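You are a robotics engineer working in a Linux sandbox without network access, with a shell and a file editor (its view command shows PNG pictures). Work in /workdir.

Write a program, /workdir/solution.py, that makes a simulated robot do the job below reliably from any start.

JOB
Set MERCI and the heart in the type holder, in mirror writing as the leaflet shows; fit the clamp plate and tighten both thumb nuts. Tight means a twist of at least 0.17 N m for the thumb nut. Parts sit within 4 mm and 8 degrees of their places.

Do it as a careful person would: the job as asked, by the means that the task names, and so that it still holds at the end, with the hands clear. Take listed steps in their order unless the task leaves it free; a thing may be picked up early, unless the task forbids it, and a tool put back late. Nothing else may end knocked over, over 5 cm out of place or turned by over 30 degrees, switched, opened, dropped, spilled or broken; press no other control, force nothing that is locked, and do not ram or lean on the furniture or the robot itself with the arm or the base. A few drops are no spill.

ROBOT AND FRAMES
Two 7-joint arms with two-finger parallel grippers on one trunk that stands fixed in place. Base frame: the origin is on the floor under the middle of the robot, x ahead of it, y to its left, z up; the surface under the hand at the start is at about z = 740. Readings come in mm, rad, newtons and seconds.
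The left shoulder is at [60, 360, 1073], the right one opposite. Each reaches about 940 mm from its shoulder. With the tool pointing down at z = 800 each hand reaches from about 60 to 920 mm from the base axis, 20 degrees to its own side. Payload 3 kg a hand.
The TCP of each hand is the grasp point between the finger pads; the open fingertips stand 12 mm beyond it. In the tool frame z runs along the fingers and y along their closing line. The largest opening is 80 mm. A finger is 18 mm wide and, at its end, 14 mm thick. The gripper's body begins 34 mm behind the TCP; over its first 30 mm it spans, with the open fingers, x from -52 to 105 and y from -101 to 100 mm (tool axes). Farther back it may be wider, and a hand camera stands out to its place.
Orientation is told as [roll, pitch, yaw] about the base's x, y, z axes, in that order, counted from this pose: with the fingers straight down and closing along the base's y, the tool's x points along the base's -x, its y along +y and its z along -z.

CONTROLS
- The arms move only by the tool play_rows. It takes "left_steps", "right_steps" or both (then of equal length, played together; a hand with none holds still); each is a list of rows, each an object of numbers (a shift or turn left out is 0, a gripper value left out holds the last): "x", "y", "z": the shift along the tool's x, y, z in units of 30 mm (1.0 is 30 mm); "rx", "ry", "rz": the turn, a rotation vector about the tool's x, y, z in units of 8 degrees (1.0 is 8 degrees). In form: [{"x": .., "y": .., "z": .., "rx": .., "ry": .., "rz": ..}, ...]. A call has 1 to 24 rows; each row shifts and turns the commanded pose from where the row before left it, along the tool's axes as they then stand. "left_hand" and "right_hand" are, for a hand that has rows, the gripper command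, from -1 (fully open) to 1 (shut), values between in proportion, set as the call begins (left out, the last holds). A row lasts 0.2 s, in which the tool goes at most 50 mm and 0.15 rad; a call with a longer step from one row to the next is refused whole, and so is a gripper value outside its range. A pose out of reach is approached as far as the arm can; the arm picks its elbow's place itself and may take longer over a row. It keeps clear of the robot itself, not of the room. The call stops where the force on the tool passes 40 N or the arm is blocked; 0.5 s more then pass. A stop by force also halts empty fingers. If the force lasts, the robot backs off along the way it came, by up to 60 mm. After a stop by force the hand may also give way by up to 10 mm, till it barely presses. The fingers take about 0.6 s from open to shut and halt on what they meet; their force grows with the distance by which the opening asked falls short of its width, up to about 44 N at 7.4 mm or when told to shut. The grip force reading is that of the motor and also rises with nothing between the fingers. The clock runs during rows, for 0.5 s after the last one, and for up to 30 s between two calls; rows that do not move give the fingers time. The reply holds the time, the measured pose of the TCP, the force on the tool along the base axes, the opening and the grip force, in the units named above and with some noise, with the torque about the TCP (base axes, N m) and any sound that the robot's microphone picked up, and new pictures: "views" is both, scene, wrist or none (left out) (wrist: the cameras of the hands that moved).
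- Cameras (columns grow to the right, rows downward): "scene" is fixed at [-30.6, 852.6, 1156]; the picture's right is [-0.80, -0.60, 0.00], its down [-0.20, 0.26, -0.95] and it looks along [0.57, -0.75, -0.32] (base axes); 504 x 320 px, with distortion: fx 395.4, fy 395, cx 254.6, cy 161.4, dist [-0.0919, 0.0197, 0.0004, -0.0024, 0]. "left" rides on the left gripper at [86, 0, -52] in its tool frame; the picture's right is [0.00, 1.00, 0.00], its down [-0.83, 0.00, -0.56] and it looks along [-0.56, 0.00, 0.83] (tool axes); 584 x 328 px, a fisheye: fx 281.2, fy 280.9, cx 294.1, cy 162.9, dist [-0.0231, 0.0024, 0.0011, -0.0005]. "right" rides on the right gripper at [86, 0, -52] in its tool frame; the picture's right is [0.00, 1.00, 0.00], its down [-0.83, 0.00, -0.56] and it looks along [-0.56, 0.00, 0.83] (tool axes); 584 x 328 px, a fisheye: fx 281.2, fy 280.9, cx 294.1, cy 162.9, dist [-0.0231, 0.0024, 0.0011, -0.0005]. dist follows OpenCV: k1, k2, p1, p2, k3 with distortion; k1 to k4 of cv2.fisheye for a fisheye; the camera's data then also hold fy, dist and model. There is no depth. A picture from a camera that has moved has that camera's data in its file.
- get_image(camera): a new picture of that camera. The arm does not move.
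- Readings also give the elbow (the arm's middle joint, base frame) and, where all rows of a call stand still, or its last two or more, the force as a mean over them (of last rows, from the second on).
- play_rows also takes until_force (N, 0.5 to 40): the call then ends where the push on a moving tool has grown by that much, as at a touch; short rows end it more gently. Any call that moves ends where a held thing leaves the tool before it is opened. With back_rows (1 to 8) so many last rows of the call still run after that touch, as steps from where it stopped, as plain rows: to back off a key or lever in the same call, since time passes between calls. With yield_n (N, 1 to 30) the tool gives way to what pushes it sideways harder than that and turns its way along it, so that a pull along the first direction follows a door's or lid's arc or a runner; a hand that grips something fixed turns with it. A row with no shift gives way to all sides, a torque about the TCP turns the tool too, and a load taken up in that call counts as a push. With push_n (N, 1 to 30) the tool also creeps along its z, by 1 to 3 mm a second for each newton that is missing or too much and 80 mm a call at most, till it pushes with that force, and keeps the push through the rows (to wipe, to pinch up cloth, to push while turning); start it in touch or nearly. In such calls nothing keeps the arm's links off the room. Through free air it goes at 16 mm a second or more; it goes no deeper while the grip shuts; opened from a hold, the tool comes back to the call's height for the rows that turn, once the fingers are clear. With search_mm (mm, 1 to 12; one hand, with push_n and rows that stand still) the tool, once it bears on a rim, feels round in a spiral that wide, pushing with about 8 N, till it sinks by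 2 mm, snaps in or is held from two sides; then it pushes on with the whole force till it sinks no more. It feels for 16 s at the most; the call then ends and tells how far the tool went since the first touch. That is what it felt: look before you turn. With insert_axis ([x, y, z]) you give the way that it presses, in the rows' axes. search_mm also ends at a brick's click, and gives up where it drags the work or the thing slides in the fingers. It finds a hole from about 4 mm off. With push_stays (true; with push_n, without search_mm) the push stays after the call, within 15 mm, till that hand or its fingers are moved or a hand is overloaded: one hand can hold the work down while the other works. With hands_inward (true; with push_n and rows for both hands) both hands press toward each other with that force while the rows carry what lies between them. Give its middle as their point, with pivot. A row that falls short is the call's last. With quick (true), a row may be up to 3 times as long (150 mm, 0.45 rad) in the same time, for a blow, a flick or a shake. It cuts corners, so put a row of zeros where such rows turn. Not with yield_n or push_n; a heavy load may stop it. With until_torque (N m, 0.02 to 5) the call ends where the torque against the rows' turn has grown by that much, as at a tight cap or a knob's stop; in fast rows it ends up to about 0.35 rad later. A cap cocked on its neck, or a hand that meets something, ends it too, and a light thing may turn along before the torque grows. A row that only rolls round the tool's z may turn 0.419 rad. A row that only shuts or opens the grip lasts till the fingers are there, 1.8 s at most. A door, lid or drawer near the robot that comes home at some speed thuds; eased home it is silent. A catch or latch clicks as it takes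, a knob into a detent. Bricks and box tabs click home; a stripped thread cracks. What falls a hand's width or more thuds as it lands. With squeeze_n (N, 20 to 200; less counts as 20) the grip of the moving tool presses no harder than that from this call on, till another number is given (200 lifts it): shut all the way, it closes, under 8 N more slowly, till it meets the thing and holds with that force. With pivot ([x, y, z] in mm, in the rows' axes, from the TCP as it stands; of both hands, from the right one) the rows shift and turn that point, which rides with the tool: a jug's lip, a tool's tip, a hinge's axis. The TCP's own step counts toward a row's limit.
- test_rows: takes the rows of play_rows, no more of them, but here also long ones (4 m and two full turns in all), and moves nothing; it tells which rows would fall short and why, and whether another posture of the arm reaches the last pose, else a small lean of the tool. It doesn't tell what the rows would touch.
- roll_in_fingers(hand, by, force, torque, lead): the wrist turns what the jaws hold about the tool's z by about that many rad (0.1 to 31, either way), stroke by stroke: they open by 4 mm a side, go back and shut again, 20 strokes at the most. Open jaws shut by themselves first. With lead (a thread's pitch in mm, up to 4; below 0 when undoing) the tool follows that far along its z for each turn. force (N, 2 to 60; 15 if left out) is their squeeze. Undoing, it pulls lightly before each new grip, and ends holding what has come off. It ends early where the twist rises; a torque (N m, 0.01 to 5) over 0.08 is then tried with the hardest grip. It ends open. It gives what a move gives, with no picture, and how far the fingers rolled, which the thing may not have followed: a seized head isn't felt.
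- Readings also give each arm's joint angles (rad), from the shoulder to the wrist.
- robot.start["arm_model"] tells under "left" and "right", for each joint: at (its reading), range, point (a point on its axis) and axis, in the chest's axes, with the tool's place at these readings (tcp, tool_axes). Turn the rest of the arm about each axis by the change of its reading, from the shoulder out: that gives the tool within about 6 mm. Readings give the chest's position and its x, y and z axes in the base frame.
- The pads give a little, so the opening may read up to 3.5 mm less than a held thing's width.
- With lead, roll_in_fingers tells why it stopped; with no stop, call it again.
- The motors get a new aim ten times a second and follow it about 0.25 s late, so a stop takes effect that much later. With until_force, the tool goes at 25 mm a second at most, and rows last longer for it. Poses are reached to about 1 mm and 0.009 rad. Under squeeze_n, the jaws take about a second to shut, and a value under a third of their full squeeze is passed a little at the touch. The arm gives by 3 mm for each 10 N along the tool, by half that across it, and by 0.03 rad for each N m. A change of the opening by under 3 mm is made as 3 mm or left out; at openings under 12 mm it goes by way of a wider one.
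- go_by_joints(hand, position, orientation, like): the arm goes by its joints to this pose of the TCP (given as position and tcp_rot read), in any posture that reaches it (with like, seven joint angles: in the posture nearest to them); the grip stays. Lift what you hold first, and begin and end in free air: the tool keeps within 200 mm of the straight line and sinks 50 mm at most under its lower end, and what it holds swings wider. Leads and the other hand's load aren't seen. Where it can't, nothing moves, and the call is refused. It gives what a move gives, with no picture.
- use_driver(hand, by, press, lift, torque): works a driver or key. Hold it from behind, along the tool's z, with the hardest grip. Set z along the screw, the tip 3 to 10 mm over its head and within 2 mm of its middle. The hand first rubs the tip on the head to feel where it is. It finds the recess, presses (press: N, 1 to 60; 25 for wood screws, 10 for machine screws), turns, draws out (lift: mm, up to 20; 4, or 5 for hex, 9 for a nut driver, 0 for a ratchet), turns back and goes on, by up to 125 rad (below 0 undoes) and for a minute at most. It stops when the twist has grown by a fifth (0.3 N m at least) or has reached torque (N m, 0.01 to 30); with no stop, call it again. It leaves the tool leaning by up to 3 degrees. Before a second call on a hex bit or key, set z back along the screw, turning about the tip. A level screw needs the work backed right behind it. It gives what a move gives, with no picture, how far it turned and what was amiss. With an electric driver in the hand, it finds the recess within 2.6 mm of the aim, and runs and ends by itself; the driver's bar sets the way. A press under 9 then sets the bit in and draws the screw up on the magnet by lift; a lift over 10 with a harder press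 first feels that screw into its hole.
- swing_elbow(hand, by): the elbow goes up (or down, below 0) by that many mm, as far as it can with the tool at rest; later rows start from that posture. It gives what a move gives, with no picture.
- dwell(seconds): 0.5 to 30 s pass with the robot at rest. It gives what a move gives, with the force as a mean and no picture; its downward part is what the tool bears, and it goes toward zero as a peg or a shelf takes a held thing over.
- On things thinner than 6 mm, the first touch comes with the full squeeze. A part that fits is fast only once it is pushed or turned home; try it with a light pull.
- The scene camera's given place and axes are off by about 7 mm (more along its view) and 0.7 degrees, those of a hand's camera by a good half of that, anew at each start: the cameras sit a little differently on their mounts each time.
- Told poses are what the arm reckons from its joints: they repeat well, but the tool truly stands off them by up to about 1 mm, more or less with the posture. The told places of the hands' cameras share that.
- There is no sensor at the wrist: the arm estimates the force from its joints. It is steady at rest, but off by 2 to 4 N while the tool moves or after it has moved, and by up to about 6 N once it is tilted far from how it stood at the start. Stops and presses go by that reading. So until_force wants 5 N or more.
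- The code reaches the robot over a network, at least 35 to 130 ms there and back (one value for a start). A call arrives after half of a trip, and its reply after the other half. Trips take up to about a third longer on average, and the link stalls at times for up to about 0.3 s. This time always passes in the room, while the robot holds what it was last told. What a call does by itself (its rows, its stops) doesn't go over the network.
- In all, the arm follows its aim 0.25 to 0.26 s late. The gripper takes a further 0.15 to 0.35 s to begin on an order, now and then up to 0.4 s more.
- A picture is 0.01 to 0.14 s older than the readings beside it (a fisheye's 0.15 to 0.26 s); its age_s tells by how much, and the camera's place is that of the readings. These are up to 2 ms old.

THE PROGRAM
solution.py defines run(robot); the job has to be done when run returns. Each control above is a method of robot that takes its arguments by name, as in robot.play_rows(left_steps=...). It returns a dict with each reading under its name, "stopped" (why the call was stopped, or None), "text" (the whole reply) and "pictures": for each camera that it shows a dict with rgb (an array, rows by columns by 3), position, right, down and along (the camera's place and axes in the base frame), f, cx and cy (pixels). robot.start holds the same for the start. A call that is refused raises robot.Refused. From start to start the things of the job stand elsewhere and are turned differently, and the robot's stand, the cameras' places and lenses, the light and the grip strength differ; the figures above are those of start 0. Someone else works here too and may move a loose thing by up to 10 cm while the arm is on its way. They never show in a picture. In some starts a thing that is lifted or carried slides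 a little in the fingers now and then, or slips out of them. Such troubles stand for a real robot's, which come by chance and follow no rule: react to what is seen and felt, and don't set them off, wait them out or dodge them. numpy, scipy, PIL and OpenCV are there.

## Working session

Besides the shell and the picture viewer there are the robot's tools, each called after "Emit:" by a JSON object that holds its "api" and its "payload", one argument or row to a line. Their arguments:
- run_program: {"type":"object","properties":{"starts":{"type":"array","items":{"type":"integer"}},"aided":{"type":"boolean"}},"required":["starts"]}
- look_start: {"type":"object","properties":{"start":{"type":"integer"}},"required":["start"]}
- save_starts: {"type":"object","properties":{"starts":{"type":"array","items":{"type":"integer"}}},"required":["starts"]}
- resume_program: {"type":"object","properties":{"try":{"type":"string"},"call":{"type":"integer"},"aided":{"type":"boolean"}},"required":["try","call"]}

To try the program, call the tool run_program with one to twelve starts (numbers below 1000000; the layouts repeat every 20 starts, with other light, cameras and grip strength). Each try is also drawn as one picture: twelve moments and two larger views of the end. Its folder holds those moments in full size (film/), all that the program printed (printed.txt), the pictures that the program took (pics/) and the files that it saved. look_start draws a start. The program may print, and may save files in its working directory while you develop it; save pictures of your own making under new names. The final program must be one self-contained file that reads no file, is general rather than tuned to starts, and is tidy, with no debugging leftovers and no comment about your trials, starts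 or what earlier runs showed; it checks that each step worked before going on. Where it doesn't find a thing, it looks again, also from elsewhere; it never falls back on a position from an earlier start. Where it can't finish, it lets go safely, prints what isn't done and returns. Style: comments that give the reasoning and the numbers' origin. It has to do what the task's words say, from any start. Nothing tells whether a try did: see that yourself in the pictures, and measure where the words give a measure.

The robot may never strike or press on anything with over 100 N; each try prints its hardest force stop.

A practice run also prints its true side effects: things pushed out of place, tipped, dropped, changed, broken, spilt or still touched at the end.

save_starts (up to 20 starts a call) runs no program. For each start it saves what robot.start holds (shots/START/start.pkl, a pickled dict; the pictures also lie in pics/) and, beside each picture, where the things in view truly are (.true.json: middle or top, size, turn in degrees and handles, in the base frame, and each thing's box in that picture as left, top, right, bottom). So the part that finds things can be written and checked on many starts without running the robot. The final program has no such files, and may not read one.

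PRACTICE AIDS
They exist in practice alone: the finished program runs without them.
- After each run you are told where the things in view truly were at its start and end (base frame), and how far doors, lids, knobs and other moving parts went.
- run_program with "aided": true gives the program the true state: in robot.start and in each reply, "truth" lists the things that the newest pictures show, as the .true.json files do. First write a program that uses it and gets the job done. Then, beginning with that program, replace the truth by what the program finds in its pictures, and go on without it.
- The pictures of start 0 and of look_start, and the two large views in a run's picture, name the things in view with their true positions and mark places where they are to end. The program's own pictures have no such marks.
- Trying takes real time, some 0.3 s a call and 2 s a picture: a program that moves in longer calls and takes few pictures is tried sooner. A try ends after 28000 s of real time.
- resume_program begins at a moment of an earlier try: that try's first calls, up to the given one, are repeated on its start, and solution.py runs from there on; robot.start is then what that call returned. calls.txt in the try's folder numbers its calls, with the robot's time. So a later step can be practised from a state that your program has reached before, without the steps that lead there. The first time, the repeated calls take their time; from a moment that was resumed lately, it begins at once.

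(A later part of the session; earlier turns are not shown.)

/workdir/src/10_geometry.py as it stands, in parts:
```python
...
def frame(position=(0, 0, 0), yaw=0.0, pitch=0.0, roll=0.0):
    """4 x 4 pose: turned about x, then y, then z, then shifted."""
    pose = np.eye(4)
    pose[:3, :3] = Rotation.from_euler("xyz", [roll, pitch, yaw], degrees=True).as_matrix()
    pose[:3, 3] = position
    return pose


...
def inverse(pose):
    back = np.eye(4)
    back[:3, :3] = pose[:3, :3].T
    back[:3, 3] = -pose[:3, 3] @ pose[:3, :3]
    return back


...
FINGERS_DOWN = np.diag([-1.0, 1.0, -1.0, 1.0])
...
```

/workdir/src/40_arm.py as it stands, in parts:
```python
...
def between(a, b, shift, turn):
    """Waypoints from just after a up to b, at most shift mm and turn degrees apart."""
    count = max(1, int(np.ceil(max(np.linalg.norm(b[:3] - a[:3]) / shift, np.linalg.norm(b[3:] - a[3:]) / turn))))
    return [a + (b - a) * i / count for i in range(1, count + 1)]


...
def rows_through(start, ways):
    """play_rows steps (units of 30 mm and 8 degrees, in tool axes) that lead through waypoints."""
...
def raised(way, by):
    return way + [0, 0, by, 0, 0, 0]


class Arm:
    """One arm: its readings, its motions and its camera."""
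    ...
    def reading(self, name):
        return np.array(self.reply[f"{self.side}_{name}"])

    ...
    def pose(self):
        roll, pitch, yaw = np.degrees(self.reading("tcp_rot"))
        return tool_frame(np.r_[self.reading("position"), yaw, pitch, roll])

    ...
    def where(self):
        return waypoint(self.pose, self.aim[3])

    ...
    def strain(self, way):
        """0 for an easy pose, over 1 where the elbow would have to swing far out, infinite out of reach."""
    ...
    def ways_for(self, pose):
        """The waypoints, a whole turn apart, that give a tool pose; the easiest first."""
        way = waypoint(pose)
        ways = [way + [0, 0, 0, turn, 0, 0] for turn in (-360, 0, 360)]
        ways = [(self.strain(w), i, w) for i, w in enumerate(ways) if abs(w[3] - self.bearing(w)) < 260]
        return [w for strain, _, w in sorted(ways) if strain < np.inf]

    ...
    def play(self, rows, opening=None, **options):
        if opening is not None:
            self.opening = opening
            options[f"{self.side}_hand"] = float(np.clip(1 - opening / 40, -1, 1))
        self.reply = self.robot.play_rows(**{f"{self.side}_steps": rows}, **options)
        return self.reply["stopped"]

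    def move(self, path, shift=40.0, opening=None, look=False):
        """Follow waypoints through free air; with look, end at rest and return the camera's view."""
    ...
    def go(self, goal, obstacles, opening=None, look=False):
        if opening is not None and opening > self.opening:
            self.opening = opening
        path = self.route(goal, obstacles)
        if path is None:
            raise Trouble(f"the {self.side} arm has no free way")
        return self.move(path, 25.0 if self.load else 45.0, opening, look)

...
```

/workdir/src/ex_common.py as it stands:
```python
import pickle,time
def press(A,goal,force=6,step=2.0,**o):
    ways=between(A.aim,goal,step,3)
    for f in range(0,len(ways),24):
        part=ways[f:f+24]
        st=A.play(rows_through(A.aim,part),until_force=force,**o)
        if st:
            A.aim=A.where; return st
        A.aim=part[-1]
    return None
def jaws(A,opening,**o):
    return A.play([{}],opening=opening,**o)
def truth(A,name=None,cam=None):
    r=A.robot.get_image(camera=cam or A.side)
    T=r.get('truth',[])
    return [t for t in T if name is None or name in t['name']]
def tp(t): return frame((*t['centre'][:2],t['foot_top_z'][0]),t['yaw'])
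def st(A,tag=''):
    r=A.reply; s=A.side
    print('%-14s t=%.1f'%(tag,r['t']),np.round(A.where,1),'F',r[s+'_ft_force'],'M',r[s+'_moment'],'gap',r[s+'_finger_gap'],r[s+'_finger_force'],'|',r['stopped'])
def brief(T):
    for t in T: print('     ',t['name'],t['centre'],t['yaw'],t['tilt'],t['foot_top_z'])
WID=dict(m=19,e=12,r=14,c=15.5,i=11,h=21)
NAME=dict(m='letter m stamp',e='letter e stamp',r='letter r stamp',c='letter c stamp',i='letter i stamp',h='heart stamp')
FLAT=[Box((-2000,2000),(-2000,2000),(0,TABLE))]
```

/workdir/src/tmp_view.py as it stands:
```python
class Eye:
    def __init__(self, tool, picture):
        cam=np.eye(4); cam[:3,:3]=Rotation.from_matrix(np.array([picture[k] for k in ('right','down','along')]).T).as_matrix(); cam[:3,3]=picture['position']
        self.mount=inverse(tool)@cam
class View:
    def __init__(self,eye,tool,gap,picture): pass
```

Emit:
{"api": "run_program", "payload": {
  "starts": [4],
  "aided": true
}}

```text
start 4: the program ran to its end; ended at 159 s after 109 calls; force stops 0; side effects: none; picture: runs/007_start4/film.png
truly, at the start (base frame, mm): type holder middle [463.0, 32.0, 757.0], turned -92.0 degrees; heart stamp middle [563.0, 159.0, 754.0], turned -125.0 degrees; letter i stamp middle [338.0, 53.0, 754.0], turned -115.0 degrees; letter c stamp middle [325.0, 255.0, 754.0], turned 89.0 degrees; letter r stamp middle [319.0, 191.0, 754.0], turned 171.0 degrees; letter e stamp middle [340.0, 10.0, 754.0], turned 136.0 degrees; letter m stamp middle [357.0, 431.0, 754.0], turned -18.0 degrees; clamp plate middle [386.0, -218.0, 756.0], turned -92.0 degrees; thumb nut middle [301.0, -133.0, 751.0], turned -47.0 degrees; thumb nut middle [495.0, -158.0, 746.0], turned -166.0 degrees; letter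 a stamp middle [424.0, 311.0, 760.0], turned -90.0 degrees; letter l stamp middle [486.0, 259.0, 760.0], turned -90.0 degrees; type board middle [455.0, 285.0, 743.0], turned -90.0 degrees; small flower middle [434.0, 627.0, 758.0], turned -22.0 degrees; small flower middle [368.0, 593.0, 758.0], turned -56.0 degrees; small peg board middle [400.0, 660.0, 750.0], turned -90.0 degrees
truly, at the end (base frame, mm): type holder middle [463.0, 26.0, 757.0], turned -94.0 degrees; heart stamp middle [415.0, 64.0, 766.0], turned -93.0 degrees; letter i stamp middle [414.0, 48.0, 766.0], turned -93.0 degrees; letter c stamp middle [413.0, 35.0, 766.0], turned -93.0 degrees; letter r stamp middle [412.0, 20.0, 766.0], turned -93.0 degrees; letter e stamp middle [411.0, 7.0, 766.0], turned -93.0 degrees; letter m stamp middle [410.0, -9.0, 766.0], turned -94.0 degrees; clamp plate middle [386.0, -218.0, 756.0], turned -92.0 degrees; thumb nut middle [301.0, -133.0, 751.0], turned -47.0 degrees; thumb nut middle [495.0, -158.0, 746.0], turned -166.0 degrees; letter l stamp middle [486.0, 259.0, 760.0], turned -90.0 degrees; type board middle [455.0, 285.0, 743.0], turned -90.0 degrees; clamp rest middle [356.0, -217.0, 747.0], turned -92.0 degrees; small bead middle [428.0, -533.0, 754.0], turned -90.0 degrees; end knob middle [428.0, -587.0, 755.0], turned -90.0 degrees; cracked bead middle [482.0, -587.0, 757.0], turned -90.0 degrees
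159.  765. -125.    0.    0.] [414.  69. 777. -92.   0.   0.] 0.11
      heart stamp [563.0, 159.0, 754.0] -125.0 0 [740.0, 769.0]
at             t=140.4 [ 5.635e+02  1.590e+02  7.647e+02 -1.249e+02 -2.000e-01  0.000e+00] F [-1.3, 0.6, 0.0] M [-0.04, -0.2, 0.06] gap 30.4 0.1 | None
grip           t=141.7 [ 5.636e+02  1.590e+02  7.648e+02 -1.249e+02 -2.000e-01  0.000e+00] F [-1.2, 0.3, 0.1] M [-0.03, -0.21, 0.05] gap 17.6 28.8 | None
lift           t=143.1 [ 5.631e+02  1.588e+02  8.149e+02 -1.249e+02 -2.000e-01  0.000e+00] F [-0.5, 0.6, -2.3] M [-0.02, -0.12, 0.01] gap 17.6 29.2 | None
      type holder [463.0, 26.0, 757.0] -94.0 0 [740.0, 775.0]
      heart stamp [414.0, 69.0, 811.0] -92.0 0 [797.0, 826.0]
hover          t=147.2 [ 4.135e+02  6.940e+01  7.885e+02 -9.180e+01  1.000e-01  1.000e-01] F [-0.3, 0.0, 0.3] M [-0.03, -0.08, 0.16] gap 17.6 28.9 | None
    in holder [-3.57e+01 -3.00e-02  1.15e+01] want -35.5 0
press          t=148.9 [ 4.137e+02  6.860e+01  7.843e+02 -9.180e+01  1.000e-01  1.000e-01] F [-1.3, 0.3, 0.1] M [0.03, -0.28, 0.08] gap 17.6 29.2 | stopped in row 5 (left hand): the force on the tool changed by as much as was asked; the commanded pose now lies on the row's line, as far along as the tool got
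    in holder [-34.91   0.2    7.3 ]
t: 153.9
left_position: [414.9, 66.3, 776.6]
left_tcp_rot: [0.005, -0.004, -1.613]
left_ft_force: [-0.1, -1.3, 0.2]
left_mean force: [-0.7, 0.18, 6.0]
left_moment: [0.05, 0.0, 0.05]
left_finger_gap: 17.6
left_finger_force: 29.5
left_joint angles: [1.358, 0.478, -0.543, 2.452, 0.749, 0.356, -1.463]
left_elbow: [146.0, 165.0, 1321.0]
right_position: [400.4, -559.0, 1060.0]
right_tcp_rot: [0.0, 0.002, 0.0]
right_ft_force: [-0.6, 0.3, 0.7]
right_mean force: [-0.79, 0.54, 0.58]
right_moment: [-0.1, -0.19, 0.14]
right_finger_gap: 80.0
right_finger_force: 0.0
right_joint angles: [0.096, -0.548, -0.58
search         t=153.9 [ 4.149e+02  6.630e+01  7.766e+02 -9.240e+01 -2.000e-01  3.000e-01] F [-0.1, -1.3, 0.2] M [0.05, 0.0, 0.05] gap 17.6 29.5 | stopped in row 3 (left hand): it sank and bears again, or is held from two sides; the commanded pose is now the measured one
    in holder [-32.5    1.56  -0.4 ]
slide          t=156.0 [ 4.151e+02  6.480e+01  7.772e+02 -9.240e+01 -1.000e-01  2.000e-01] F [-1.5, 2.2, -1.5] M [0.09, 0.04, -0.02] gap 17.6 28.7 | None
    in holder [-31.06   1.78   0.2 ]
      type holder [463.0, 26.0, 757.0] -94.0 0 [740.0, 775.0]
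      heart stamp [415.0, 64.0, 766.0] -93.0 0 [752.0, 781.0]
```

```bash
cd /workdir; grep -v -E '^(left_|right_|t:)' runs/007_start4/printed.txt | cut -c1-230 | grep -v -E '^(at|lift) '
```

```text
== m [357. 431. 765. -18.   0.   0.] [411.  -3. 777. -92.   0.   0.] 1.81
      letter m stamp [357.0, 431.0, 754.0] -18.0 0 [740.0, 769.0]
grip           t=11.5 [ 3.567e+02  4.309e+02  7.650e+02 -1.800e+01 -1.000e-01 -3.000e-01] F [0.2, 0.5, 1.8] M [-0.09, 0.04, 0.02] gap 17.6 28.9 | None
      type holder [463.0, 32.0, 757.0] -92.0 0 [740.0, 775.0]
      letter m stamp [412.0, -3.0, 812.0] -92.0 0 [797.0, 826.0]
hover          t=19.6 [ 4.115e+02 -3.400e+00  7.881e+02 -9.180e+01  2.000e-01  1.000e-01] F [-0.8, -0.4, -0.1] M [0.13, 0.0, 0.07] gap 17.6 29.0 | None
    in holder [37.08  0.52 11.1 ] want 37.0 0
press          t=21.2 [ 4.108e+02 -3.900e+00  7.833e+02 -9.180e+01  2.000e-01  1.000e-01] F [-1.1, 0.6, 0.2] M [-0.01, -0.06, 0.13] gap 17.6 28.7 | stopped in row 5 (left hand): the force on the tool changed by as much as was aske
    in holder [37.6  -0.17  6.3 ]
search         t=23.7 [411.   -3.2 776.8 -92.4   0.    0. ] F [-0.8, -1.2, -1.2] M [-0.01, -0.08, 0.05] gap 17.6 29.4 | stopped in row 3 (left hand): it sank and bears again, or is held from two sides; the commanded pose is now th
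    in holder [36.99 -0.04 -0.2 ]
slide          t=25.7 [ 4.111e+02 -3.900e+00  7.770e+02 -9.230e+01  2.000e-01 -1.000e-01] F [-1.0, 2.9, -1.3] M [0.04, -0.08, 0.04] gap 17.6 29.2 | None
    in holder [3.761e+01 3.000e-02 0.000e+00]
      type holder [463.0, 31.0, 757.0] -92.0 0 [740.0, 775.0]
      letter m stamp [411.0, -5.0, 767.0] -92.0 0 [752.0, 781.0]
== e [ 343.    8.  765. -224.    0.    0.] [413.  16. 777. -92.   0.   0.] 0.47
      letter e stamp [340.0, 10.0, 754.0] 136.0 0 [740.0, 769.0]
grip           t=35.6 [ 3.422e+02  7.500e+00  7.655e+02 -2.239e+02 -3.000e-01 -2.000e-01] F [-1.0, -1.0, -0.3] M [0.2, -0.17, 0.11] gap 17.6 29.4 | None
      type holder [463.0, 31.0, 757.0] -92.0 0 [740.0, 775.0]
      letter e stamp [412.0, 13.0, 812.0] -92.0 0 [797.0, 826.0]
hover          t=43.6 [ 4.126e+02  1.600e+01  7.893e+02 -9.190e+01 -2.000e-01  1.000e-01] F [-0.9, -0.7, -0.9] M [0.09, -0.08, 0.17] gap 17.6 29.1 | None
    in holder [21.32  0.95 12.31] want 21.5 1.0
press          t=45.4 [ 4.119e+02  1.590e+01  7.841e+02 -9.190e+01 -2.000e-01  1.000e-01] F [-2.0, -1.2, -2.1] M [0.14, -0.16, 0.07] gap 17.6 28.9 | stopped in row 6 (left hand): the force on the tool changed by as much as was ask
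    in holder [21.45  0.25  7.11]
search         t=63.3 [ 4.120e+02  1.530e+01  7.771e+02 -9.120e+01 -4.000e-01  1.000e-01] F [-4.5, -1.1, 4.0] M [0.21, 0.02, -0.01] gap 17.6 28.4 | None
    in holder [22.14  0.41  0.13]
slide          t=65.7 [ 4.122e+02  1.520e+01  7.771e+02 -9.210e+01 -4.000e-01  1.000e-01] F [-2.5, 0.3, 1.7] M [0.23, -0.07, -0.06] gap 17.6 28.6 | stopped in row 3 (left hand): the force on the tool changed by as much as was aske
    in holder [22.24  0.56  0.13]
      type holder [464.0, 25.0, 757.0] -94.0 0 [740.0, 775.0]
      letter e stamp [412.0, 12.0, 766.0] -92.0 0 [752.0, 781.0]
== r [ 321.  191.  765. -189.    0.    0.] [411.  28. 777. -92.   0.   0.] 1.75
      letter r stamp [319.0, 191.0, 754.0] 171.0 0 [740.0, 769.0]
grip           t=75.4 [ 3.218e+02  1.901e+02  7.647e+02 -1.889e+02 -2.000e-01 -2.000e-01] F [-0.3, -0.7, 0.1] M [0.26, -0.11, 0.04] gap 17.6 29.2 | None
      type holder [464.0, 25.0, 757.0] -94.0 0 [740.0, 775.0]
      letter r stamp [411.0, 24.0, 812.0] -92.0 1 [797.0, 826.0]
hover          t=82.6 [ 4.107e+02  2.740e+01  7.893e+02 -9.190e+01  2.000e-01  2.000e-01] F [-2.4, -1.9, 0.4] M [0.24, -0.31, 0.06] gap 17.6 29.1 | None
    in holder [ 8.85 -1.3  12.29] want 8.5 -1.0
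press          t=84.1 [ 4.114e+02  2.760e+01  7.844e+02 -9.190e+01  2.000e-01  2.000e-01] F [-1.5, -1.9, 0.7] M [0.26, -0.11, 0.15] gap 17.6 28.3 | stopped in row 5 (left hand): the force on the tool changed by as much as was aske
    in holder [ 8.62 -0.61  7.39]
search         t=86.9 [ 4.126e+02  2.670e+01  7.767e+02 -9.210e+01 -1.000e-01  1.000e-01] F [-0.9, -0.2, 0.8] M [0.06, 0.05, 0.04] gap 17.6 28.9 | stopped in row 3 (left hand): it sank and bears again, or is held from two sides; t
    in holder [ 9.61  0.56 -0.29]
slide          t=88.9 [ 4.124e+02  2.390e+01  7.772e+02 -9.210e+01 -1.000e-01  1.000e-01] F [-0.5, 0.2, -1.1] M [0.02, 0.1, 0.06] gap 17.6 29.3 | None
    in holder [12.41  0.46  0.21]
      type holder [464.0, 25.0, 757.0] -94.0 0 [740.0, 775.0]
      letter r stamp [413.0, 21.0, 766.0] -92.0 0 [752.0, 781.0]
== c [325. 253. 765.  89.   0.   0.] [415.  42. 777. -92.   0.   0.] 3.04
      letter c stamp [325.0, 255.0, 754.0] 89.0 0 [740.0, 769.0]
grip           t=101.9 [3.247e+02 2.530e+02 7.643e+02 8.910e+01 2.000e-01 0.000e+00] F [-0.9, -1.6, -0.4] M [0.17, -0.17, 0.16] gap 17.6 28.6 | None
      type holder [464.0, 25.0, 757.0] -94.0 0 [740.0, 775.0]
      letter c stamp [414.0, 39.0, 812.0] -92.0 0 [797.0, 826.0]
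hover          t=111.0 [ 4.145e+02  4.140e+01  7.890e+02 -9.210e+01  2.000e-01  0.000e+00] F [-0.6, -1.3, -1.1] M [0.05, -0.17, 0.15] gap 17.6 29.2 | None
    in holder [-6.05  1.9  11.99] want -6.25 2.0
press          t=113.6 [ 4.141e+02  4.130e+01  7.762e+02 -9.210e+01  2.000e-01  0.000e+00] F [-0.6, 0.2, 0.3] M [0.22, -0.14, 0.1] gap 17.6 29.1 | stopped in row 8 (left hand): the force on the tool changed by as much as was asked
    in holder [-5.94  1.5  -0.81]
slide          t=115.6 [ 4.139e+02  3.890e+01  7.765e+02 -9.210e+01  3.000e-01 -1.000e-01] F [-2.5, 0.3, -0.4] M [0.25, -0.1, 0.1] gap 17.6 29.2 | None
    in holder [-3.56  1.34 -0.51]
      type holder [464.0, 25.0, 757.0] -94.0 0 [740.0, 775.0]
      letter c stamp [414.0, 36.0, 766.0] -92.0 0 [752.0, 781.0]
== i [ 340.   57.  765. -115.    0.    0.] [413.  57. 777. -92.   0.   0.] 0.4
      letter i stamp [338.0, 53.0, 754.0] -115.0 0 [740.0, 769.0]
grip           t=122.4 [ 3.400e+02  5.670e+01  7.646e+02 -1.147e+02 -3.000e-01  0.000e+00] F [-0.4, -0.5, 0.1] M [-0.12, -0.15, 0.03] gap 17.6 28.8 | None
      type holder [464.0, 25.0, 757.0] -94.0 0 [740.0, 775.0]
      letter i stamp [413.0, 53.0, 812.0] -92.0 1 [797.0, 826.0]
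hover          t=127.6 [ 4.131e+02  5.720e+01  7.889e+02 -9.190e+01  0.000e+00 -1.000e-01] F [-0.5, 0.0, -0.5] M [0.07, -0.14, 0.13] gap 17.6 29.1 | None
    in holder [-19.44  -0.09  11.9 ] want -19.5 0
press          t=129.1 [ 4.131e+02  5.650e+01  7.837e+02 -9.190e+01  0.000e+00 -1.000e-01] F [-0.5, 0.0, 1.1] M [-0.02, -0.15, 0.22] gap 17.6 29.1 | stopped in row 4 (left hand): the force on the tool changed by as much as was ask
    in holder [-18.74  -0.07   6.7 ]
search         t=132.1 [ 4.142e+02  5.570e+01  7.763e+02 -9.190e+01 -4.000e-01  4.000e-01] F [-1.2, -0.3, 0.5] M [-0.1, -0.24, 0.13] gap 17.6 28.9 | stopped in row 3 (left hand): it sank and bears again, or is held from two sides;
    in holder [-17.81   1.28  -0.67]
slide          t=134.1 [ 4.140e+02  5.360e+01  7.768e+02 -9.190e+01 -3.000e-01  4.000e-01] F [-1.5, -0.3, -0.3] M [0.02, -0.23, 0.1] gap 17.6 28.6 | None
    in holder [-15.75   1.16  -0.18]
      type holder [463.0, 26.0, 757.0] -94.0 0 [740.0, 775.0]
      letter i stamp [414.0, 49.0, 766.0] -92.0 0 [752.0, 781.0]
== h [ 563.  159.  765. -125.    0.    0.] [414.  69. 777. -92.   0.   0.] 0.11
      heart stamp [563.0, 159.0, 754.0] -125.0 0 [740.0, 769.0]
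grip           t=141.7 [ 5.636e+02  1.590e+02  7.648e+02 -1.249e+02 -2.000e-01  0.000e+00] F [-1.2, 0.3, 0.1] M [-0.03, -0.21, 0.05] gap 17.6 28.8 | None
      type holder [463.0, 26.0, 757.0] -94.0 0 [740.0, 775.0]
      heart stamp [414.0, 69.0, 811.0] -92.0 0 [797.0, 826.0]
hover          t=147.2 [ 4.135e+02  6.940e+01  7.885e+02 -9.180e+01  1.000e-01  1.000e-01] F [-0.3, 0.0, 0.3] M [-0.03, -0.08, 0.16] gap 17.6 28.9 | None
    in holder [-3.57e+01 -3.00e-02  1.15e+01] want -35.5 0
press          t=148.9 [ 4.137e+02  6.860e+01  7.843e+02 -9.180e+01  1.000e-01  1.000e-01] F [-1.3, 0.3, 0.1] M [0.03, -0.28, 0.08] gap 17.6 29.2 | stopped in row 5 (left hand): the force on the tool changed by as much as was aske
    in holder [-34.91   0.2    7.3 ]
search         t=153.9 [ 4.149e+02  6.630e+01  7.766e+02 -9.240e+01 -2.000e-01  3.000e-01] F [-0.1, -1.3, 0.2] M [0.05, 0.0, 0.05] gap 17.6 29.5 | stopped in row 3 (left hand): it sank and bears again, or is held from two sides; t
    in holder [-32.5    1.56  -0.4 ]
slide          t=156.0 [ 4.151e+02  6.480e+01  7.772e+02 -9.240e+01 -1.000e-01  2.000e-01] F [-1.5, 2.2, -1.5] M [0.09, 0.04, -0.02] gap 17.6 28.7 | None
    in holder [-31.06   1.78   0.2 ]
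      type holder [463.0, 26.0, 757.0] -94.0 0 [740.0, 775.0]
      heart stamp [415.0, 64.0, 766.0] -93.0 0 [752.0, 781.0]
```

```bash
cd /workdir; tail -3 runs/007_start4/calls.txt | cut -c1-200; sed -i 's/^import pickle,time/import pickle,time\nnp.set_printoptions(suppress=True,linewidth=200)/' src/ex_common.py
cat > src/ex2.py <<'EOF'
def mkarm(robot,side):
    s=robot.start
    if side not in s['pictures']: s['pictures'][side]=robot.get_image(camera=side)['pictures'][side]
    return Arm(robot,side)
def run(robot):
    print(robot.start.keys())
    L,R=mkarm(robot,'left'),mkarm(robot,'right')
    L.opening=30
    L.go(np.array([400,560,1060,0,0,0.]),FLAT)
    H=frame((463,26,760),-93.6)@frame((0,-50.7,0))
    S=frame((386,-218,754),-92)
    A=R
    best=None
    for flip in (0,180):
        G=frame((0,0,13),flip)@FINGERS_DOWN
        for a in A.ways_for(S@G):
            for b in A.ways_for(H@G):
                c=A.strain(a)+A.strain(b)+abs(a[3]-b[3])/400
                if best is None or c<best[0]: best=(c,a,b,G)
    c,a,b,G=best
    print(a,b,c)
    A.go(raised(a,45),FLAT,opening=54)
    A.move([a],10); st(A,'at')
    jaws(A,0); st(A,'grip')
    A.move([raised(a,60)],15); st(A,'lift')
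    A.move([raised(b,50)],20)
    brief(truth(A))
    A.move([raised(b,26)],10); A.move([A.aim]); st(A,'hover')
    rel=lambda: print('    in holder',np.round((inverse(H)@A.pose@inverse(G))[:3,3],2))
    rel(); truth(A)
    for k in range(3):
        press(A,raised(b,-2)); st(A,'press'); rel()
        if A.where[2]<b[2]+2: break
        A.play([{}]*3,push_n=10,search_mm=3); print(A.reply['text'][-500:]); A.aim=A.where; st(A,'search'); rel()
        brief([t for t in truth(A) if 'holder' in t['name'] or 'plate' in t['name']])
    jaws(A,54); A.move([raised(A.aim,70)],15)
    brief(truth(A))
    # nut
    N=frame((495,-158,740),-92); G=frame((0,0,14))@FINGERS_DOWN
    a=A.ways_for(N@G)[0]
    A.go(raised(a,45),FLAT,opening=38); A.move([a],10); jaws(A,0); st(A,'grip'); A.move([raised(a,70)],15)
    t=truth(A,'thumb'); brief(t)
    b=A.ways_for(H@frame((68.5,0,15))@G)[0]
    A.move([raised(b,25)],20); 
    brief(truth(A))
    A.move([raised(b,5)],10);A.move([A.aim]); st(A,'hover'); rel()
    press(A,raised(b,-12),step=1); st(A,'press'); rel()
    brief(truth(A))
EOF
cat src/10_geometry.py src/tmp_view.py src/40_arm.py src/ex_common.py src/ex2.py > solution.py
```

```text
107 157.2 s play_rows
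108 158.6 s play_rows
109 158.7 s get_image
```

Emit:
{"api": "resume_program", "payload": {
  "try": "runs/007_start4",
  "call": 109,
  "aided": true
}}

```text
start 4: the program ran to its end; ended at 209 s after 30 calls; force stops 0; side effects: wj nut is still touched; picture: runs/008_start4/film.png
truly, at the start (base frame, mm): type holder middle [463.0, 32.0, 757.0], turned -92.0 degrees; heart stamp middle [563.0, 159.0, 754.0], turned -125.0 degrees; letter i stamp middle [338.0, 53.0, 754.0], turned -115.0 degrees; letter c stamp middle [325.0, 255.0, 754.0], turned 89.0 degrees; letter r stamp middle [319.0, 191.0, 754.0], turned 171.0 degrees; letter e stamp middle [340.0, 10.0, 754.0], turned 136.0 degrees; letter m stamp middle [357.0, 431.0, 754.0], turned -18.0 degrees; clamp plate middle [386.0, -218.0, 756.0], turned -92.0 degrees; thumb nut middle [301.0, -133.0, 751.0], turned -47.0 degrees; thumb nut middle [495.0, -158.0, 746.0], turned -166.0 degrees; letter a stamp middle [424.0, 311.0, 760.0], turned -90.0 degrees; letter l stamp middle [486.0, 259.0, 760.0], turned -90.0 degrees; type board middle [455.0, 285.0, 743.0], turned -90.0 degrees; small flower middle [434.0, 627.0, 758.0], turned -22.0 degrees; small flower middle [368.0, 593.0, 758.0], turned -56.0 degrees; small peg board middle [400.0, 660.0, 750.0], turned -90.0 degrees
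truly, at the end (base frame, mm): type holder middle [463.0, 26.0, 757.0], turned -94.0 degrees; heart stamp middle [415.0, 65.0, 766.0], turned -93.0 degrees; letter i stamp middle [414.0, 49.0, 766.0], turned -93.0 degrees; letter c stamp middle [413.0, 35.0, 766.0], turned -93.0 degrees; letter r stamp middle [412.0, 21.0, 766.0], turned -93.0 degrees; letter e stamp middle [411.0, 8.0, 766.0], turned -93.0 degrees; letter m stamp middle [410.0, -8.0, 766.0], turned -93.0 degrees; clamp plate middle [413.0, 30.0, 762.0], turned -93.0 degrees; thumb nut middle [301.0, -133.0, 751.0], turned -47.0 degrees; thumb nut middle [408.0, -39.0, 776.0], turned -167.0 degrees; clamp rest middle [356.0, -217.0, 747.0], turned -92.0 degrees; type board middle [455.0, 285.0, 743.0], turned -90.0 degrees; leaflet middle [752.0, -21.0, 873.0], turned -96.0 degrees; small bead middle [428.0, -479.0, 754.0], turned -90.0 degrees; spacer bead middle [482.0, -479.0, 750.0], turned -90.0 degrees
 holder [463.0, 26.0, 757.0] -94.0 0 [740.0, 775.0]
      heart stamp [415.0, 65.0, 766.0] -93.0 0 [752.0, 781.0]
      letter i stamp [414.0, 49.0, 766.0] -93.0 0 [752.0, 781.0]
      letter c stamp [413.0, 35.0, 766.0] -93.0 0 [752.0, 781.0]
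      letter r stamp [412.0, 21.0, 766.0] -93.0 0 [752.0, 781.0]
      letter e stamp [411.0, 8.0, 766.0] -93.0 0 [752.0, 781.0]
      letter m stamp [410.0, -8.0, 766.0] -93.0 0 [752.0, 781.0]
      clamp plate [413.0, 30.0, 762.0] -93.0 0 [760.0, 765.0]
      thumb nut [301.0, -133.0, 751.0] -47.0 0 [746.0, 757.0]
      thumb nut [409.0, -38.0, 806.0] -167.0 0 [801.0, 812.0]
      clamp rest [356.0, -217.0, 747.0] -92.0 0 [740.0, 754.0]
      letter l stamp [486.0, 259.0, 760.0] -90.0 0 [746.0, 775.0]
      small peg board [400.0, 660.0, 750.0] -90.0 0 [740.0, 760.0]
      type board [455.0, 285.0, 743.0] -90.0 0 [740.0, 746.0]
      leaflet [752.0, -21.0, 873.0] -96.0 0 [740.0, 1005.0]
      letter a stamp [424.0, 311.0, 760.0] -90.0 0 [746.0, 775.0]
hover          t=206.3 [408.5 -38.6 794.2 266.4  -0.2  -0. ] F [-1.2, 0.6, 1.7] M [-0.06, -0.2, 0.13] gap 23.4 28.5 | None
    in holder [67.95  0.36 20.2 ]
press          t=209.2 [407.9 -39.1 785.1 266.4  -0.2  -0.1] F [-2.3, -0.4, 0.9] M [-0.22, -0.01, 0.17] gap 23.4 29.0 | stopped in row 12 (right hand): the force on the tool changed by as much as was asked; the commanded pose now lies on the row's line, as far along as the tool got
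    in holder [68.49 -0.22 11.1 ]
      type holder [463.0, 26.0, 757.0] -94.0 0 [740.0, 775.0]
      heart stamp [415.0, 65.0, 766.0] -93.0 0 [752.0, 781.0]
      letter i stamp [414.0, 49.0, 766.0] -93.0 0 [752.0, 781.0]
      letter c stamp [413.0, 35.0, 766.0] -93.0 0 [752.0, 781.0]
      letter r stamp [412.0, 21.0, 766.0] -93.0 0 [752.0, 781.0]
      letter e stamp [411.0, 8.0, 766.0] -93.0 0 [752.0, 781.0]
      letter m stamp [410.0, -8.0, 766.0] -93.0 0 [752.0, 781.0]
      clamp plate [413.0, 30.0, 762.0] -93.0 0 [760.0, 765.0]
      thumb nut [301.0, -133.0, 751.0] -47.0 0 [746.0, 757.0]
      thumb nut [408.0, -39.0, 776.0] -167.0 0 [771.0, 782.0]
      clamp rest [356.0, -217.0, 747.0] -92.0 0 [740.0, 754.0]
      letter l stamp [486.0, 259.0, 760.0] -90.0 0 [746.0, 775.0]
      type board [455.0, 285.0, 743.0] -90.0 0 [740.0, 746.0]
      small peg board [400.0, 660.0, 750.0] -90.0 0 [740.0, 760.0]
      leaflet [752.0, -21.0, 873.0] -96.0 0 [740.0, 1005.0]
      letter a stamp [424.0, 311.0, 760.0] -90.0 0 [746.0, 775.0]
```

```bash
cd /workdir; grep -v -E '^(left_|right_|t:|      )' runs/008_start4/printed.txt | cut -c1-230; tail -3 runs/008_start4/calls.txt; ls runs/008_start4/pics; python -c "
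import cv2,glob,numpy as np
fs=sorted(glob.glob('runs/008_start4/pics/*_right.png'))[-8:]
T=[cv2.imread(f) for f in fs]
while len(T)<9: T.append(T[0]*0)
cv2.imwrite('pics/m1.png',np.vstack([np.hstack(T[i:i+3]) for i in (0,3,6)]))"
```

```text
dict_keys(['stopped', 'text', 't', 'left_position', 'left_tcp_rot', 'left_ft_force', 'left_moment', 'left_finger_gap', 'left_finger_force', 'left_joint angles', 'left_elbow', 'right_position', 'right_tcp_rot', 'right_ft_force', 'r
[ 386. -218.  767.   88.    0.    0.] [412.40004487  29.18347934 773.          86.4          0.           0.        ] 0.6855415471085142
at             t=168.0 [ 385.7 -219.1  766.6   87.8    0.    -0.2] F [-0.1, 0.7, 1.2] M [0.12, -0.12, 0.08] gap 54.1 0.1 | None
grip           t=169.6 [ 385.7 -219.1  766.7   87.9    0.    -0.2] F [-0.3, 0.9, 1.1] M [0.14, -0.16, 0.12] gap 39.4 28.9 | None
lift           t=171.2 [ 386.1 -218.   826.9   87.9    0.    -0.2] F [0.0, 0.3, -1.6] M [-0.02, 0.08, 0.17] gap 39.4 28.9 | None
hover          t=176.7 [411.7  28.8 799.   86.2  -0.2  -0.1] F [-0.3, 0.4, -0.7] M [0.15, -0.15, 0.05] gap 39.4 29.0 | None
    in holder [ 0.39 -0.65 26.  ]
press          t=180.5 [412.2  28.8 772.5  86.5   0.1  -0. ] F [-0.5, -0.1, 1.8] M [0.0, -0.25, 0.01] gap 39.4 28.9 | stopped in row 14 (right hand): the force on the tool changed by as much as was asked; the commanded pose now li
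    in holder [ 0.42 -0.18 -0.5 ]
grip           t=192.1 [ 495.3 -158.1  755.   -92.     0.1   -0.1] F [0.7, 1.2, 1.0] M [0.02, -0.02, -0.06] gap 23.4 29.3 | None
hover          t=206.3 [408.5 -38.6 794.2 266.4  -0.2  -0. ] F [-1.2, 0.6, 1.7] M [-0.06, -0.2, 0.13] gap 23.4 28.5 | None
    in holder [67.95  0.36 20.2 ]
press          t=209.2 [407.9 -39.1 785.1 266.4  -0.2  -0.1] F [-2.3, -0.4, 0.9] M [-0.22, -0.01, 0.17] gap 23.4 29.0 | stopped in row 12 (right hand): the force on the tool changed by as much as was asked; the commanded pose now 
    in holder [68.49 -0.22 11.1 ]
137 206.3 s play_rows
138 209.2 s play_rows
139 209.4 s get_image
129_left.json
129_left.png
130_right.json
130_right.png
141_right.json
141_right.png
144_right.json
144_right.png
149_right.json
149_right.png
156_right.json
156_right.png
160_right.json
160_right.png
164_right.json
164_right.png
```

View /workdir/pics/m1.png

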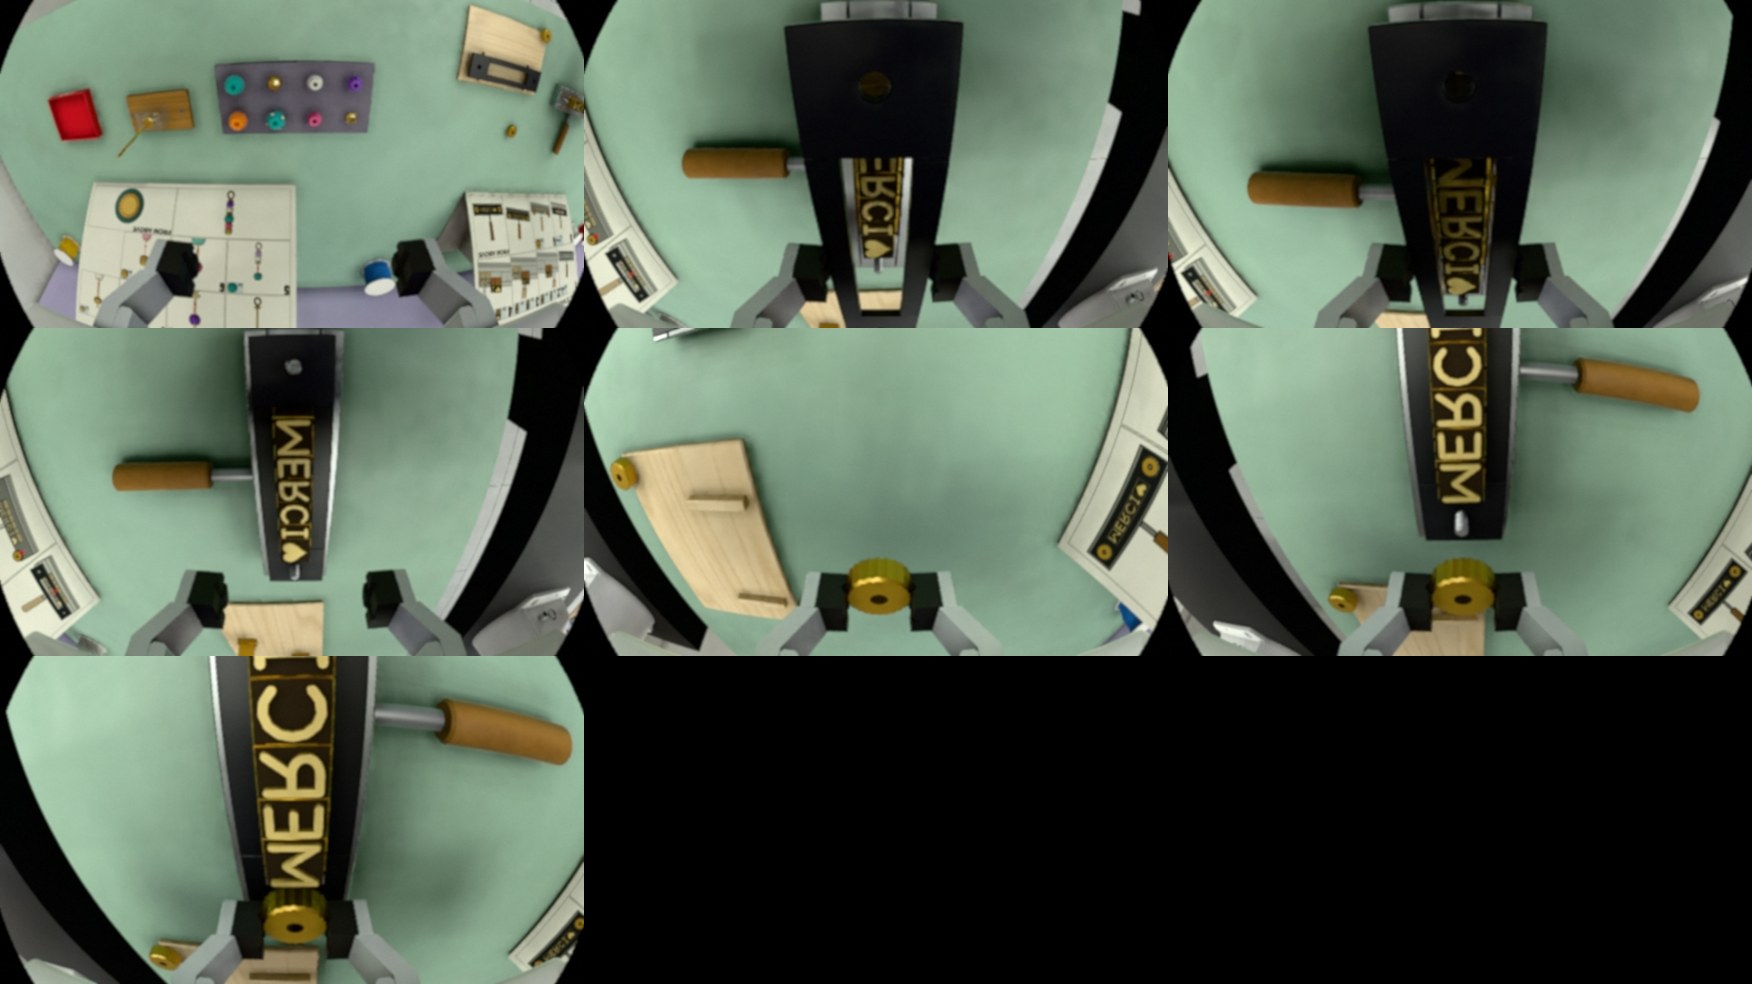

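```bash
cd /workdir; cat >> src/ex_common.py <<'EOF'
def mkarm(robot,side):
    s=robot.start
    if side not in s['pictures']: s['pictures'][side]=robot.get_image(camera=side)['pictures'][side]
    return Arm(robot,side)
def tail(A): print('   TEXT',[l for l in A.reply['text'].split('\n') if not l.startswith(('left_','right_','t:','chest'))])
EOF
cat > src/ex3.py <<'EOF'
def run(robot):
    A=mkarm(robot,'right'); A.aim[3]+=360; st(A)
    def nut(): brief([t for t in truth(A) if t['name'] in('type holder',) or ('nut' in t['name'] and t['centre'][2]>760)])
    A.play([dict(rz=1.0)]*4,push_n=4); A.aim=A.where; st(A,'turn'); tail(A); nut()
    A.reply=robot.roll_in_fingers(hand='right',by=1.0,lead=1.0); A.aim=A.where; st(A,'roll'); tail(A); nut()
    A.reply=robot.roll_in_fingers(hand='right',by=6.28,lead=1.0); A.aim=A.where; st(A,'roll'); tail(A); nut()
    A.reply=robot.roll_in_fingers(hand='right',by=6.28,lead=1.0); A.aim=A.where; st(A,'roll'); tail(A); nut()
    A.reply=robot.roll_in_fingers(hand='right',by=31,lead=1.0,torque=0.25); A.aim=A.where; st(A,'roll'); tail(A); nut()
EOF
cat src/10_geometry.py src/tmp_view.py src/40_arm.py src/ex_common.py src/ex3.py > solution.py
```

```text
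(no output)
```

Emit:
{"api": "resume_program", "payload": {
  "try": "runs/008_start4",
  "call": 139,
  "aided": true
}}

```text
start 4: the program ran to its end; ended at 285 s after 10 calls; force stops 0; side effects: none; picture: runs/009_start4/film.png
truly, at the start (base frame, mm): type holder middle [463.0, 32.0, 757.0], turned -92.0 degrees; heart stamp middle [563.0, 159.0, 754.0], turned -125.0 degrees; letter i stamp middle [338.0, 53.0, 754.0], turned -115.0 degrees; letter c stamp middle [325.0, 255.0, 754.0], turned 89.0 degrees; letter r stamp middle [319.0, 191.0, 754.0], turned 171.0 degrees; letter e stamp middle [340.0, 10.0, 754.0], turned 136.0 degrees; letter m stamp middle [357.0, 431.0, 754.0], turned -18.0 degrees; clamp plate middle [386.0, -218.0, 756.0], turned -92.0 degrees; thumb nut middle [301.0, -133.0, 751.0], turned -47.0 degrees; thumb nut middle [495.0, -158.0, 746.0], turned -166.0 degrees; letter a stamp middle [424.0, 311.0, 760.0], turned -90.0 degrees; letter l stamp middle [486.0, 259.0, 760.0], turned -90.0 degrees; type board middle [455.0, 285.0, 743.0], turned -90.0 degrees; small flower middle [434.0, 627.0, 758.0], turned -22.0 degrees; small flower middle [368.0, 593.0, 758.0], turned -56.0 degrees; small peg board middle [400.0, 660.0, 750.0], turned -90.0 degrees
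truly, at the end (base frame, mm): type holder middle [484.0, 58.0, 757.0], turned -88.0 degrees; heart stamp middle [432.0, 93.0, 766.0], turned -88.0 degrees; letter i stamp middle [433.0, 77.0, 766.0], turned -88.0 degrees; letter c stamp middle [434.0, 63.0, 766.0], turned -88.0 degrees; letter r stamp middle [434.0, 49.0, 766.0], turned -88.0 degrees; letter e stamp middle [434.0, 35.0, 766.0], turned -88.0 degrees; letter m stamp middle [434.0, 20.0, 766.0], turned -88.0 degrees; clamp plate middle [433.0, 56.0, 762.0], turned -88.0 degrees; thumb nut middle [301.0, -133.0, 751.0], turned -47.0 degrees; thumb nut middle [436.0, -12.0, 776.0], turned 163.0 degrees; clamp rest middle [356.0, -217.0, 747.0], turned -92.0 degrees; type board middle [455.0, 285.0, 743.0], turned -90.0 degrees; leaflet middle [752.0, -21.0, 873.0], turned -96.0 degrees; small bead middle [428.0, -479.0, 754.0], turned -90.0 degrees
               t=209.4 [407.9 -38.9 785.4 266.4  -0.2  -0.1] F [-2.4, -0.5, 1.2] M [-0.22, 0.01, 0.17] gap 23.4 29.2 | None
turn           t=210.8 [407.7 -38.9 785.3 234.4  -0.2  -0.1] F [-2.5, 0.1, 3.9] M [0.16, -0.05, 0.01] gap 23.4 29.0 | None
   TEXT ["right joints allow a turn about the tool's z of: [6.283, -1.047]"]
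      type holder [463.0, 26.0, 757.0] -94.0 0 [740.0, 775.0]
      thumb nut [408.0, -39.0, 776.0] 161.0 0 [771.0, 782.0]
roll           t=230.7 [407.5 -38.8 785.  197.   -0.3  -0.1] F [0.6, -2.4, 0.2] M [0.14, -0.12, -0.03] gap 36.5 0.0 | it turns too hard, or the strokes slip, at about 0.40 N m
   TEXT ['fingers rolled: 0.681', 'strokes: 3', 'stopped: it turns too hard, or the strokes slip, at about 0.40 N m']
      type holder [464.0, 33.0, 757.0] -94.0 0 [740.0, 775.0]
      thumb nut [410.0, -31.0, 776.0] 126.0 0 [771.0, 782.0]
roll           t=280.4 [403.9 -35.9 769.2 189.7  -0.3  -0.5] F [-0.7, 1.0, 0.8] M [-0.12, 0.01, 0.14] gap 0.0 12.3 | the grip shut on nothing
   TEXT ['fingers rolled: 0.192', 'strokes: 1', 'stopped: the grip shut on nothing']
      type holder [484.0, 58.0, 757.0] -88.0 0 [740.0, 775.0]
      thumb nut [436.0, -12.0, 776.0] 163.0 0 [771.0, 782.0]
roll           t=282.7 [404.  -35.9 769.2 189.7  -0.3  -0.5] F [-0.7, 1.0, 0.7] M [-0.12, 0.01, 0.15] gap 0.0 12.2 | the jaws are shut, and hold nothing
   TEXT ['fingers rolled: 0.0', 'strokes: 0', 'stopped: the jaws are shut, and hold nothing']
      type holder [484.0, 58.0, 757.0] -88.0 0 [740.0, 775.0]
      thumb nut [436.0, -12.0, 776.0] 163.0 0 [771.0, 782.0]
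roll           t=284.9 [404.  -35.9 769.2 189.7  -0.3  -0.5] F [-0.6, 1.1, 0.7] M [-0.13, 0.02, 0.15] gap 0.0 12.4 | the jaws are shut, and hold nothing
   TEXT ['fingers rolled: 0.0', 'strokes: 0', 'stopped: the jaws are shut, and hold nothing']
      type holder [484.0, 58.0, 757.0] -88.0 0 [740.0, 775.0]
      thumb nut [436.0, -12.0, 776.0] 163.0 0 [771.0, 782.0]
```

```bash
cd /workdir; cat > src/ex3.py <<'EOF'
def run(robot):
    A=mkarm(robot,'right'); A.aim[3]+=360; st(A)
    def nut(): brief([t for t in truth(A) if t['name'] in('type holder',) or ('nut' in t['name'] and t['centre'][2]>760)])
    A.play([dict(rz=1.0)]*4,push_n=4); A.aim=A.where; st(A,'turn'); nut()
    def at(d): return np.array([408.1,-39.0,779.5,266.4+d,0,0])
    def turn(goal,step,**o):
        ways=between(A.aim,goal,5,step)
        s=A.play(rows_through(A.aim,ways),**o)
        A.aim=A.where if s else goal
        return s
    jaws(A,32); A.move([at(-32)],5)
    for k in range(45):
        turn(at(33),22)
        jaws(A,0); m0=A.reading('moment')[2]
        s=turn(at(-33),11,until_torque=0.15); st(A,'stroke %d %.2f'%(k,m0))
        if k%5==0 or s: nut()
        if s: break
        jaws(A,32)
    tail(A)
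EOF
cat src/10_geometry.py src/tmp_view.py src/40_arm.py src/ex_common.py src/ex3.py > solution.py
```

```text
(no output)
```

Emit:
{"api": "resume_program", "payload": {
  "try": "runs/008_start4",
  "call": 139,
  "aided": true
}}

```text
start 4: the program ran to its end; ended at 231 s after 17 calls; force stops 0; side effects: wj nut is still touched; picture: runs/010_start4/film.png
truly, at the start (base frame, mm): type holder middle [463.0, 32.0, 757.0], turned -92.0 degrees; heart stamp middle [563.0, 159.0, 754.0], turned -125.0 degrees; letter i stamp middle [338.0, 53.0, 754.0], turned -115.0 degrees; letter c stamp middle [325.0, 255.0, 754.0], turned 89.0 degrees; letter r stamp middle [319.0, 191.0, 754.0], turned 171.0 degrees; letter e stamp middle [340.0, 10.0, 754.0], turned 136.0 degrees; letter m stamp middle [357.0, 431.0, 754.0], turned -18.0 degrees; clamp plate middle [386.0, -218.0, 756.0], turned -92.0 degrees; thumb nut middle [301.0, -133.0, 751.0], turned -47.0 degrees; thumb nut middle [495.0, -158.0, 746.0], turned -166.0 degrees; letter a stamp middle [424.0, 311.0, 760.0], turned -90.0 degrees; letter l stamp middle [486.0, 259.0, 760.0], turned -90.0 degrees; type board middle [455.0, 285.0, 743.0], turned -90.0 degrees; small flower middle [434.0, 627.0, 758.0], turned -22.0 degrees; small flower middle [368.0, 593.0, 758.0], turned -56.0 degrees; small peg board middle [400.0, 660.0, 750.0], turned -90.0 degrees
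truly, at the end (base frame, mm): type holder middle [464.0, 26.0, 757.0], turned -94.0 degrees; heart stamp middle [415.0, 65.0, 766.0], turned -93.0 degrees; letter i stamp middle [414.0, 49.0, 766.0], turned -93.0 degrees; letter c stamp middle [413.0, 36.0, 766.0], turned -93.0 degrees; letter r stamp middle [413.0, 21.0, 766.0], turned -93.0 degrees; letter e stamp middle [412.0, 8.0, 766.0], turned -93.0 degrees; letter m stamp middle [411.0, -8.0, 766.0], turned -93.0 degrees; clamp plate middle [413.0, 30.0, 762.0], turned -93.0 degrees; thumb nut middle [301.0, -133.0, 751.0], turned -47.0 degrees; thumb nut middle [409.0, -38.0, 776.0], turned -41.0 degrees; clamp rest middle [356.0, -217.0, 747.0], turned -92.0 degrees; small flower middle [368.0, 593.0, 758.0], turned -56.0 degrees; letter l stamp middle [486.0, 259.0, 760.0], turned -90.0 degrees; small flower middle [434.0, 627.0, 758.0], turned -22.0 degrees; small flower middle [368.0, 659.0, 758.0], turned -73.0 degrees; type board middle [455.0, 285.0, 743.0], turned -90.0 degrees
               t=209.4 [407.9 -39.  785.1 266.4  -0.2  -0.1] F [-2.4, -0.5, 1.2] M [-0.22, 0.01, 0.17] gap 23.4 29.5 | None
turn           t=210.8 [407.7 -39.  785.  234.5  -0.2  -0.1] F [-2.5, 0.8, 3.7] M [0.13, -0.02, 0.03] gap 23.4 29.0 | None
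      type holder [463.0, 26.0, 757.0] -94.0 0 [740.0, 775.0]
      thumb nut [408.0, -39.0, 776.0] 161.0 0 [771.0, 782.0]
stroke 0 0.16  t=218.5 [408.2 -38.9 779.4 233.2   0.1   0. ] F [-3.3, 2.4, 1.7] M [-0.06, -0.24, 0.07] gap 23.4 29.4 | None
      type holder [464.0, 26.0, 757.0] -94.0 0 [740.0, 775.0]
      thumb nut [409.0, -38.0, 776.0] 91.0 0 [771.0, 782.0]
stroke 1 0.10  t=224.5 [408.  -39.  778.4 233.2   0.    0.2] F [-2.3, 1.6, 0.9] M [0.01, 0.14, 0.07] gap 24.0 28.9 | None
stroke 2 0.09  t=231.0 [408.2 -39.1 778.6 233.1   0.    0.3] F [-1.5, 0.0, 0.4] M [-0.18, -0.13, 0.32] gap 24.3 28.8 | stopped in row 6 (right hand): the torque grew by the amount asked; the commanded pose is now the measured one
      type holder [464.0, 26.0, 757.0] -94.0 0 [740.0, 775.0]
      thumb nut [409.0, -38.0, 776.0] -41.0 0 [770.0, 781.0]
   TEXT ["right joints allow a turn about the tool's z of: [6.109, -1.047]", 'stopped in row 6 (right hand): the torque grew by the amount asked; the commanded pose is now the measured one']
```

```bash
cd /workdir; cat > src/ex3.py <<'EOF'
def run(robot):
    A=mkarm(robot,'right'); A.aim[3]+=360; st(A)
    def nut(): brief([t for t in truth(A) if t['name'] in('type holder',) or ('nut' in t['name'] and t['centre'][2]>760)])
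    def at(d): return np.array([408.1,-39.0,779.5,266.4+d,0,0])
    def turn(goal,step,**o):
        ways=between(A.aim,goal,5,step)
        s=A.play(rows_through(A.aim,ways),**o)
        A.aim=A.where if s else goal
        return s
    jaws(A,32); A.move([at(-32)],5)
    hard=0
    for k in range(36):
        turn(at(33),22); mb=A.reading('moment')[2]
        jaws(A,0); m0=A.reading('moment')[2]
        s=turn(at(-33),11,until_torque=0.35); m1=A.reading('moment')[2]; w=A.where; g=A.gap; F=A.reading('ft_force')
        jaws(A,32); m2=A.reading('moment')[2]
        print(k,'t',A.reply['t'],'back',mb,'shut',m0,'end',m1,'open',m2,'gap',g,w.round(1),F,s and s[:40])
        if k%4==0 or s or k>22: nut()
        hard+=bool(s)
        if hard>=3: break
    tail(A)
EOF
cat src/10_geometry.py src/tmp_view.py src/40_arm.py src/ex_common.py src/ex3.py > solution.py
```

```text
(no output)
```

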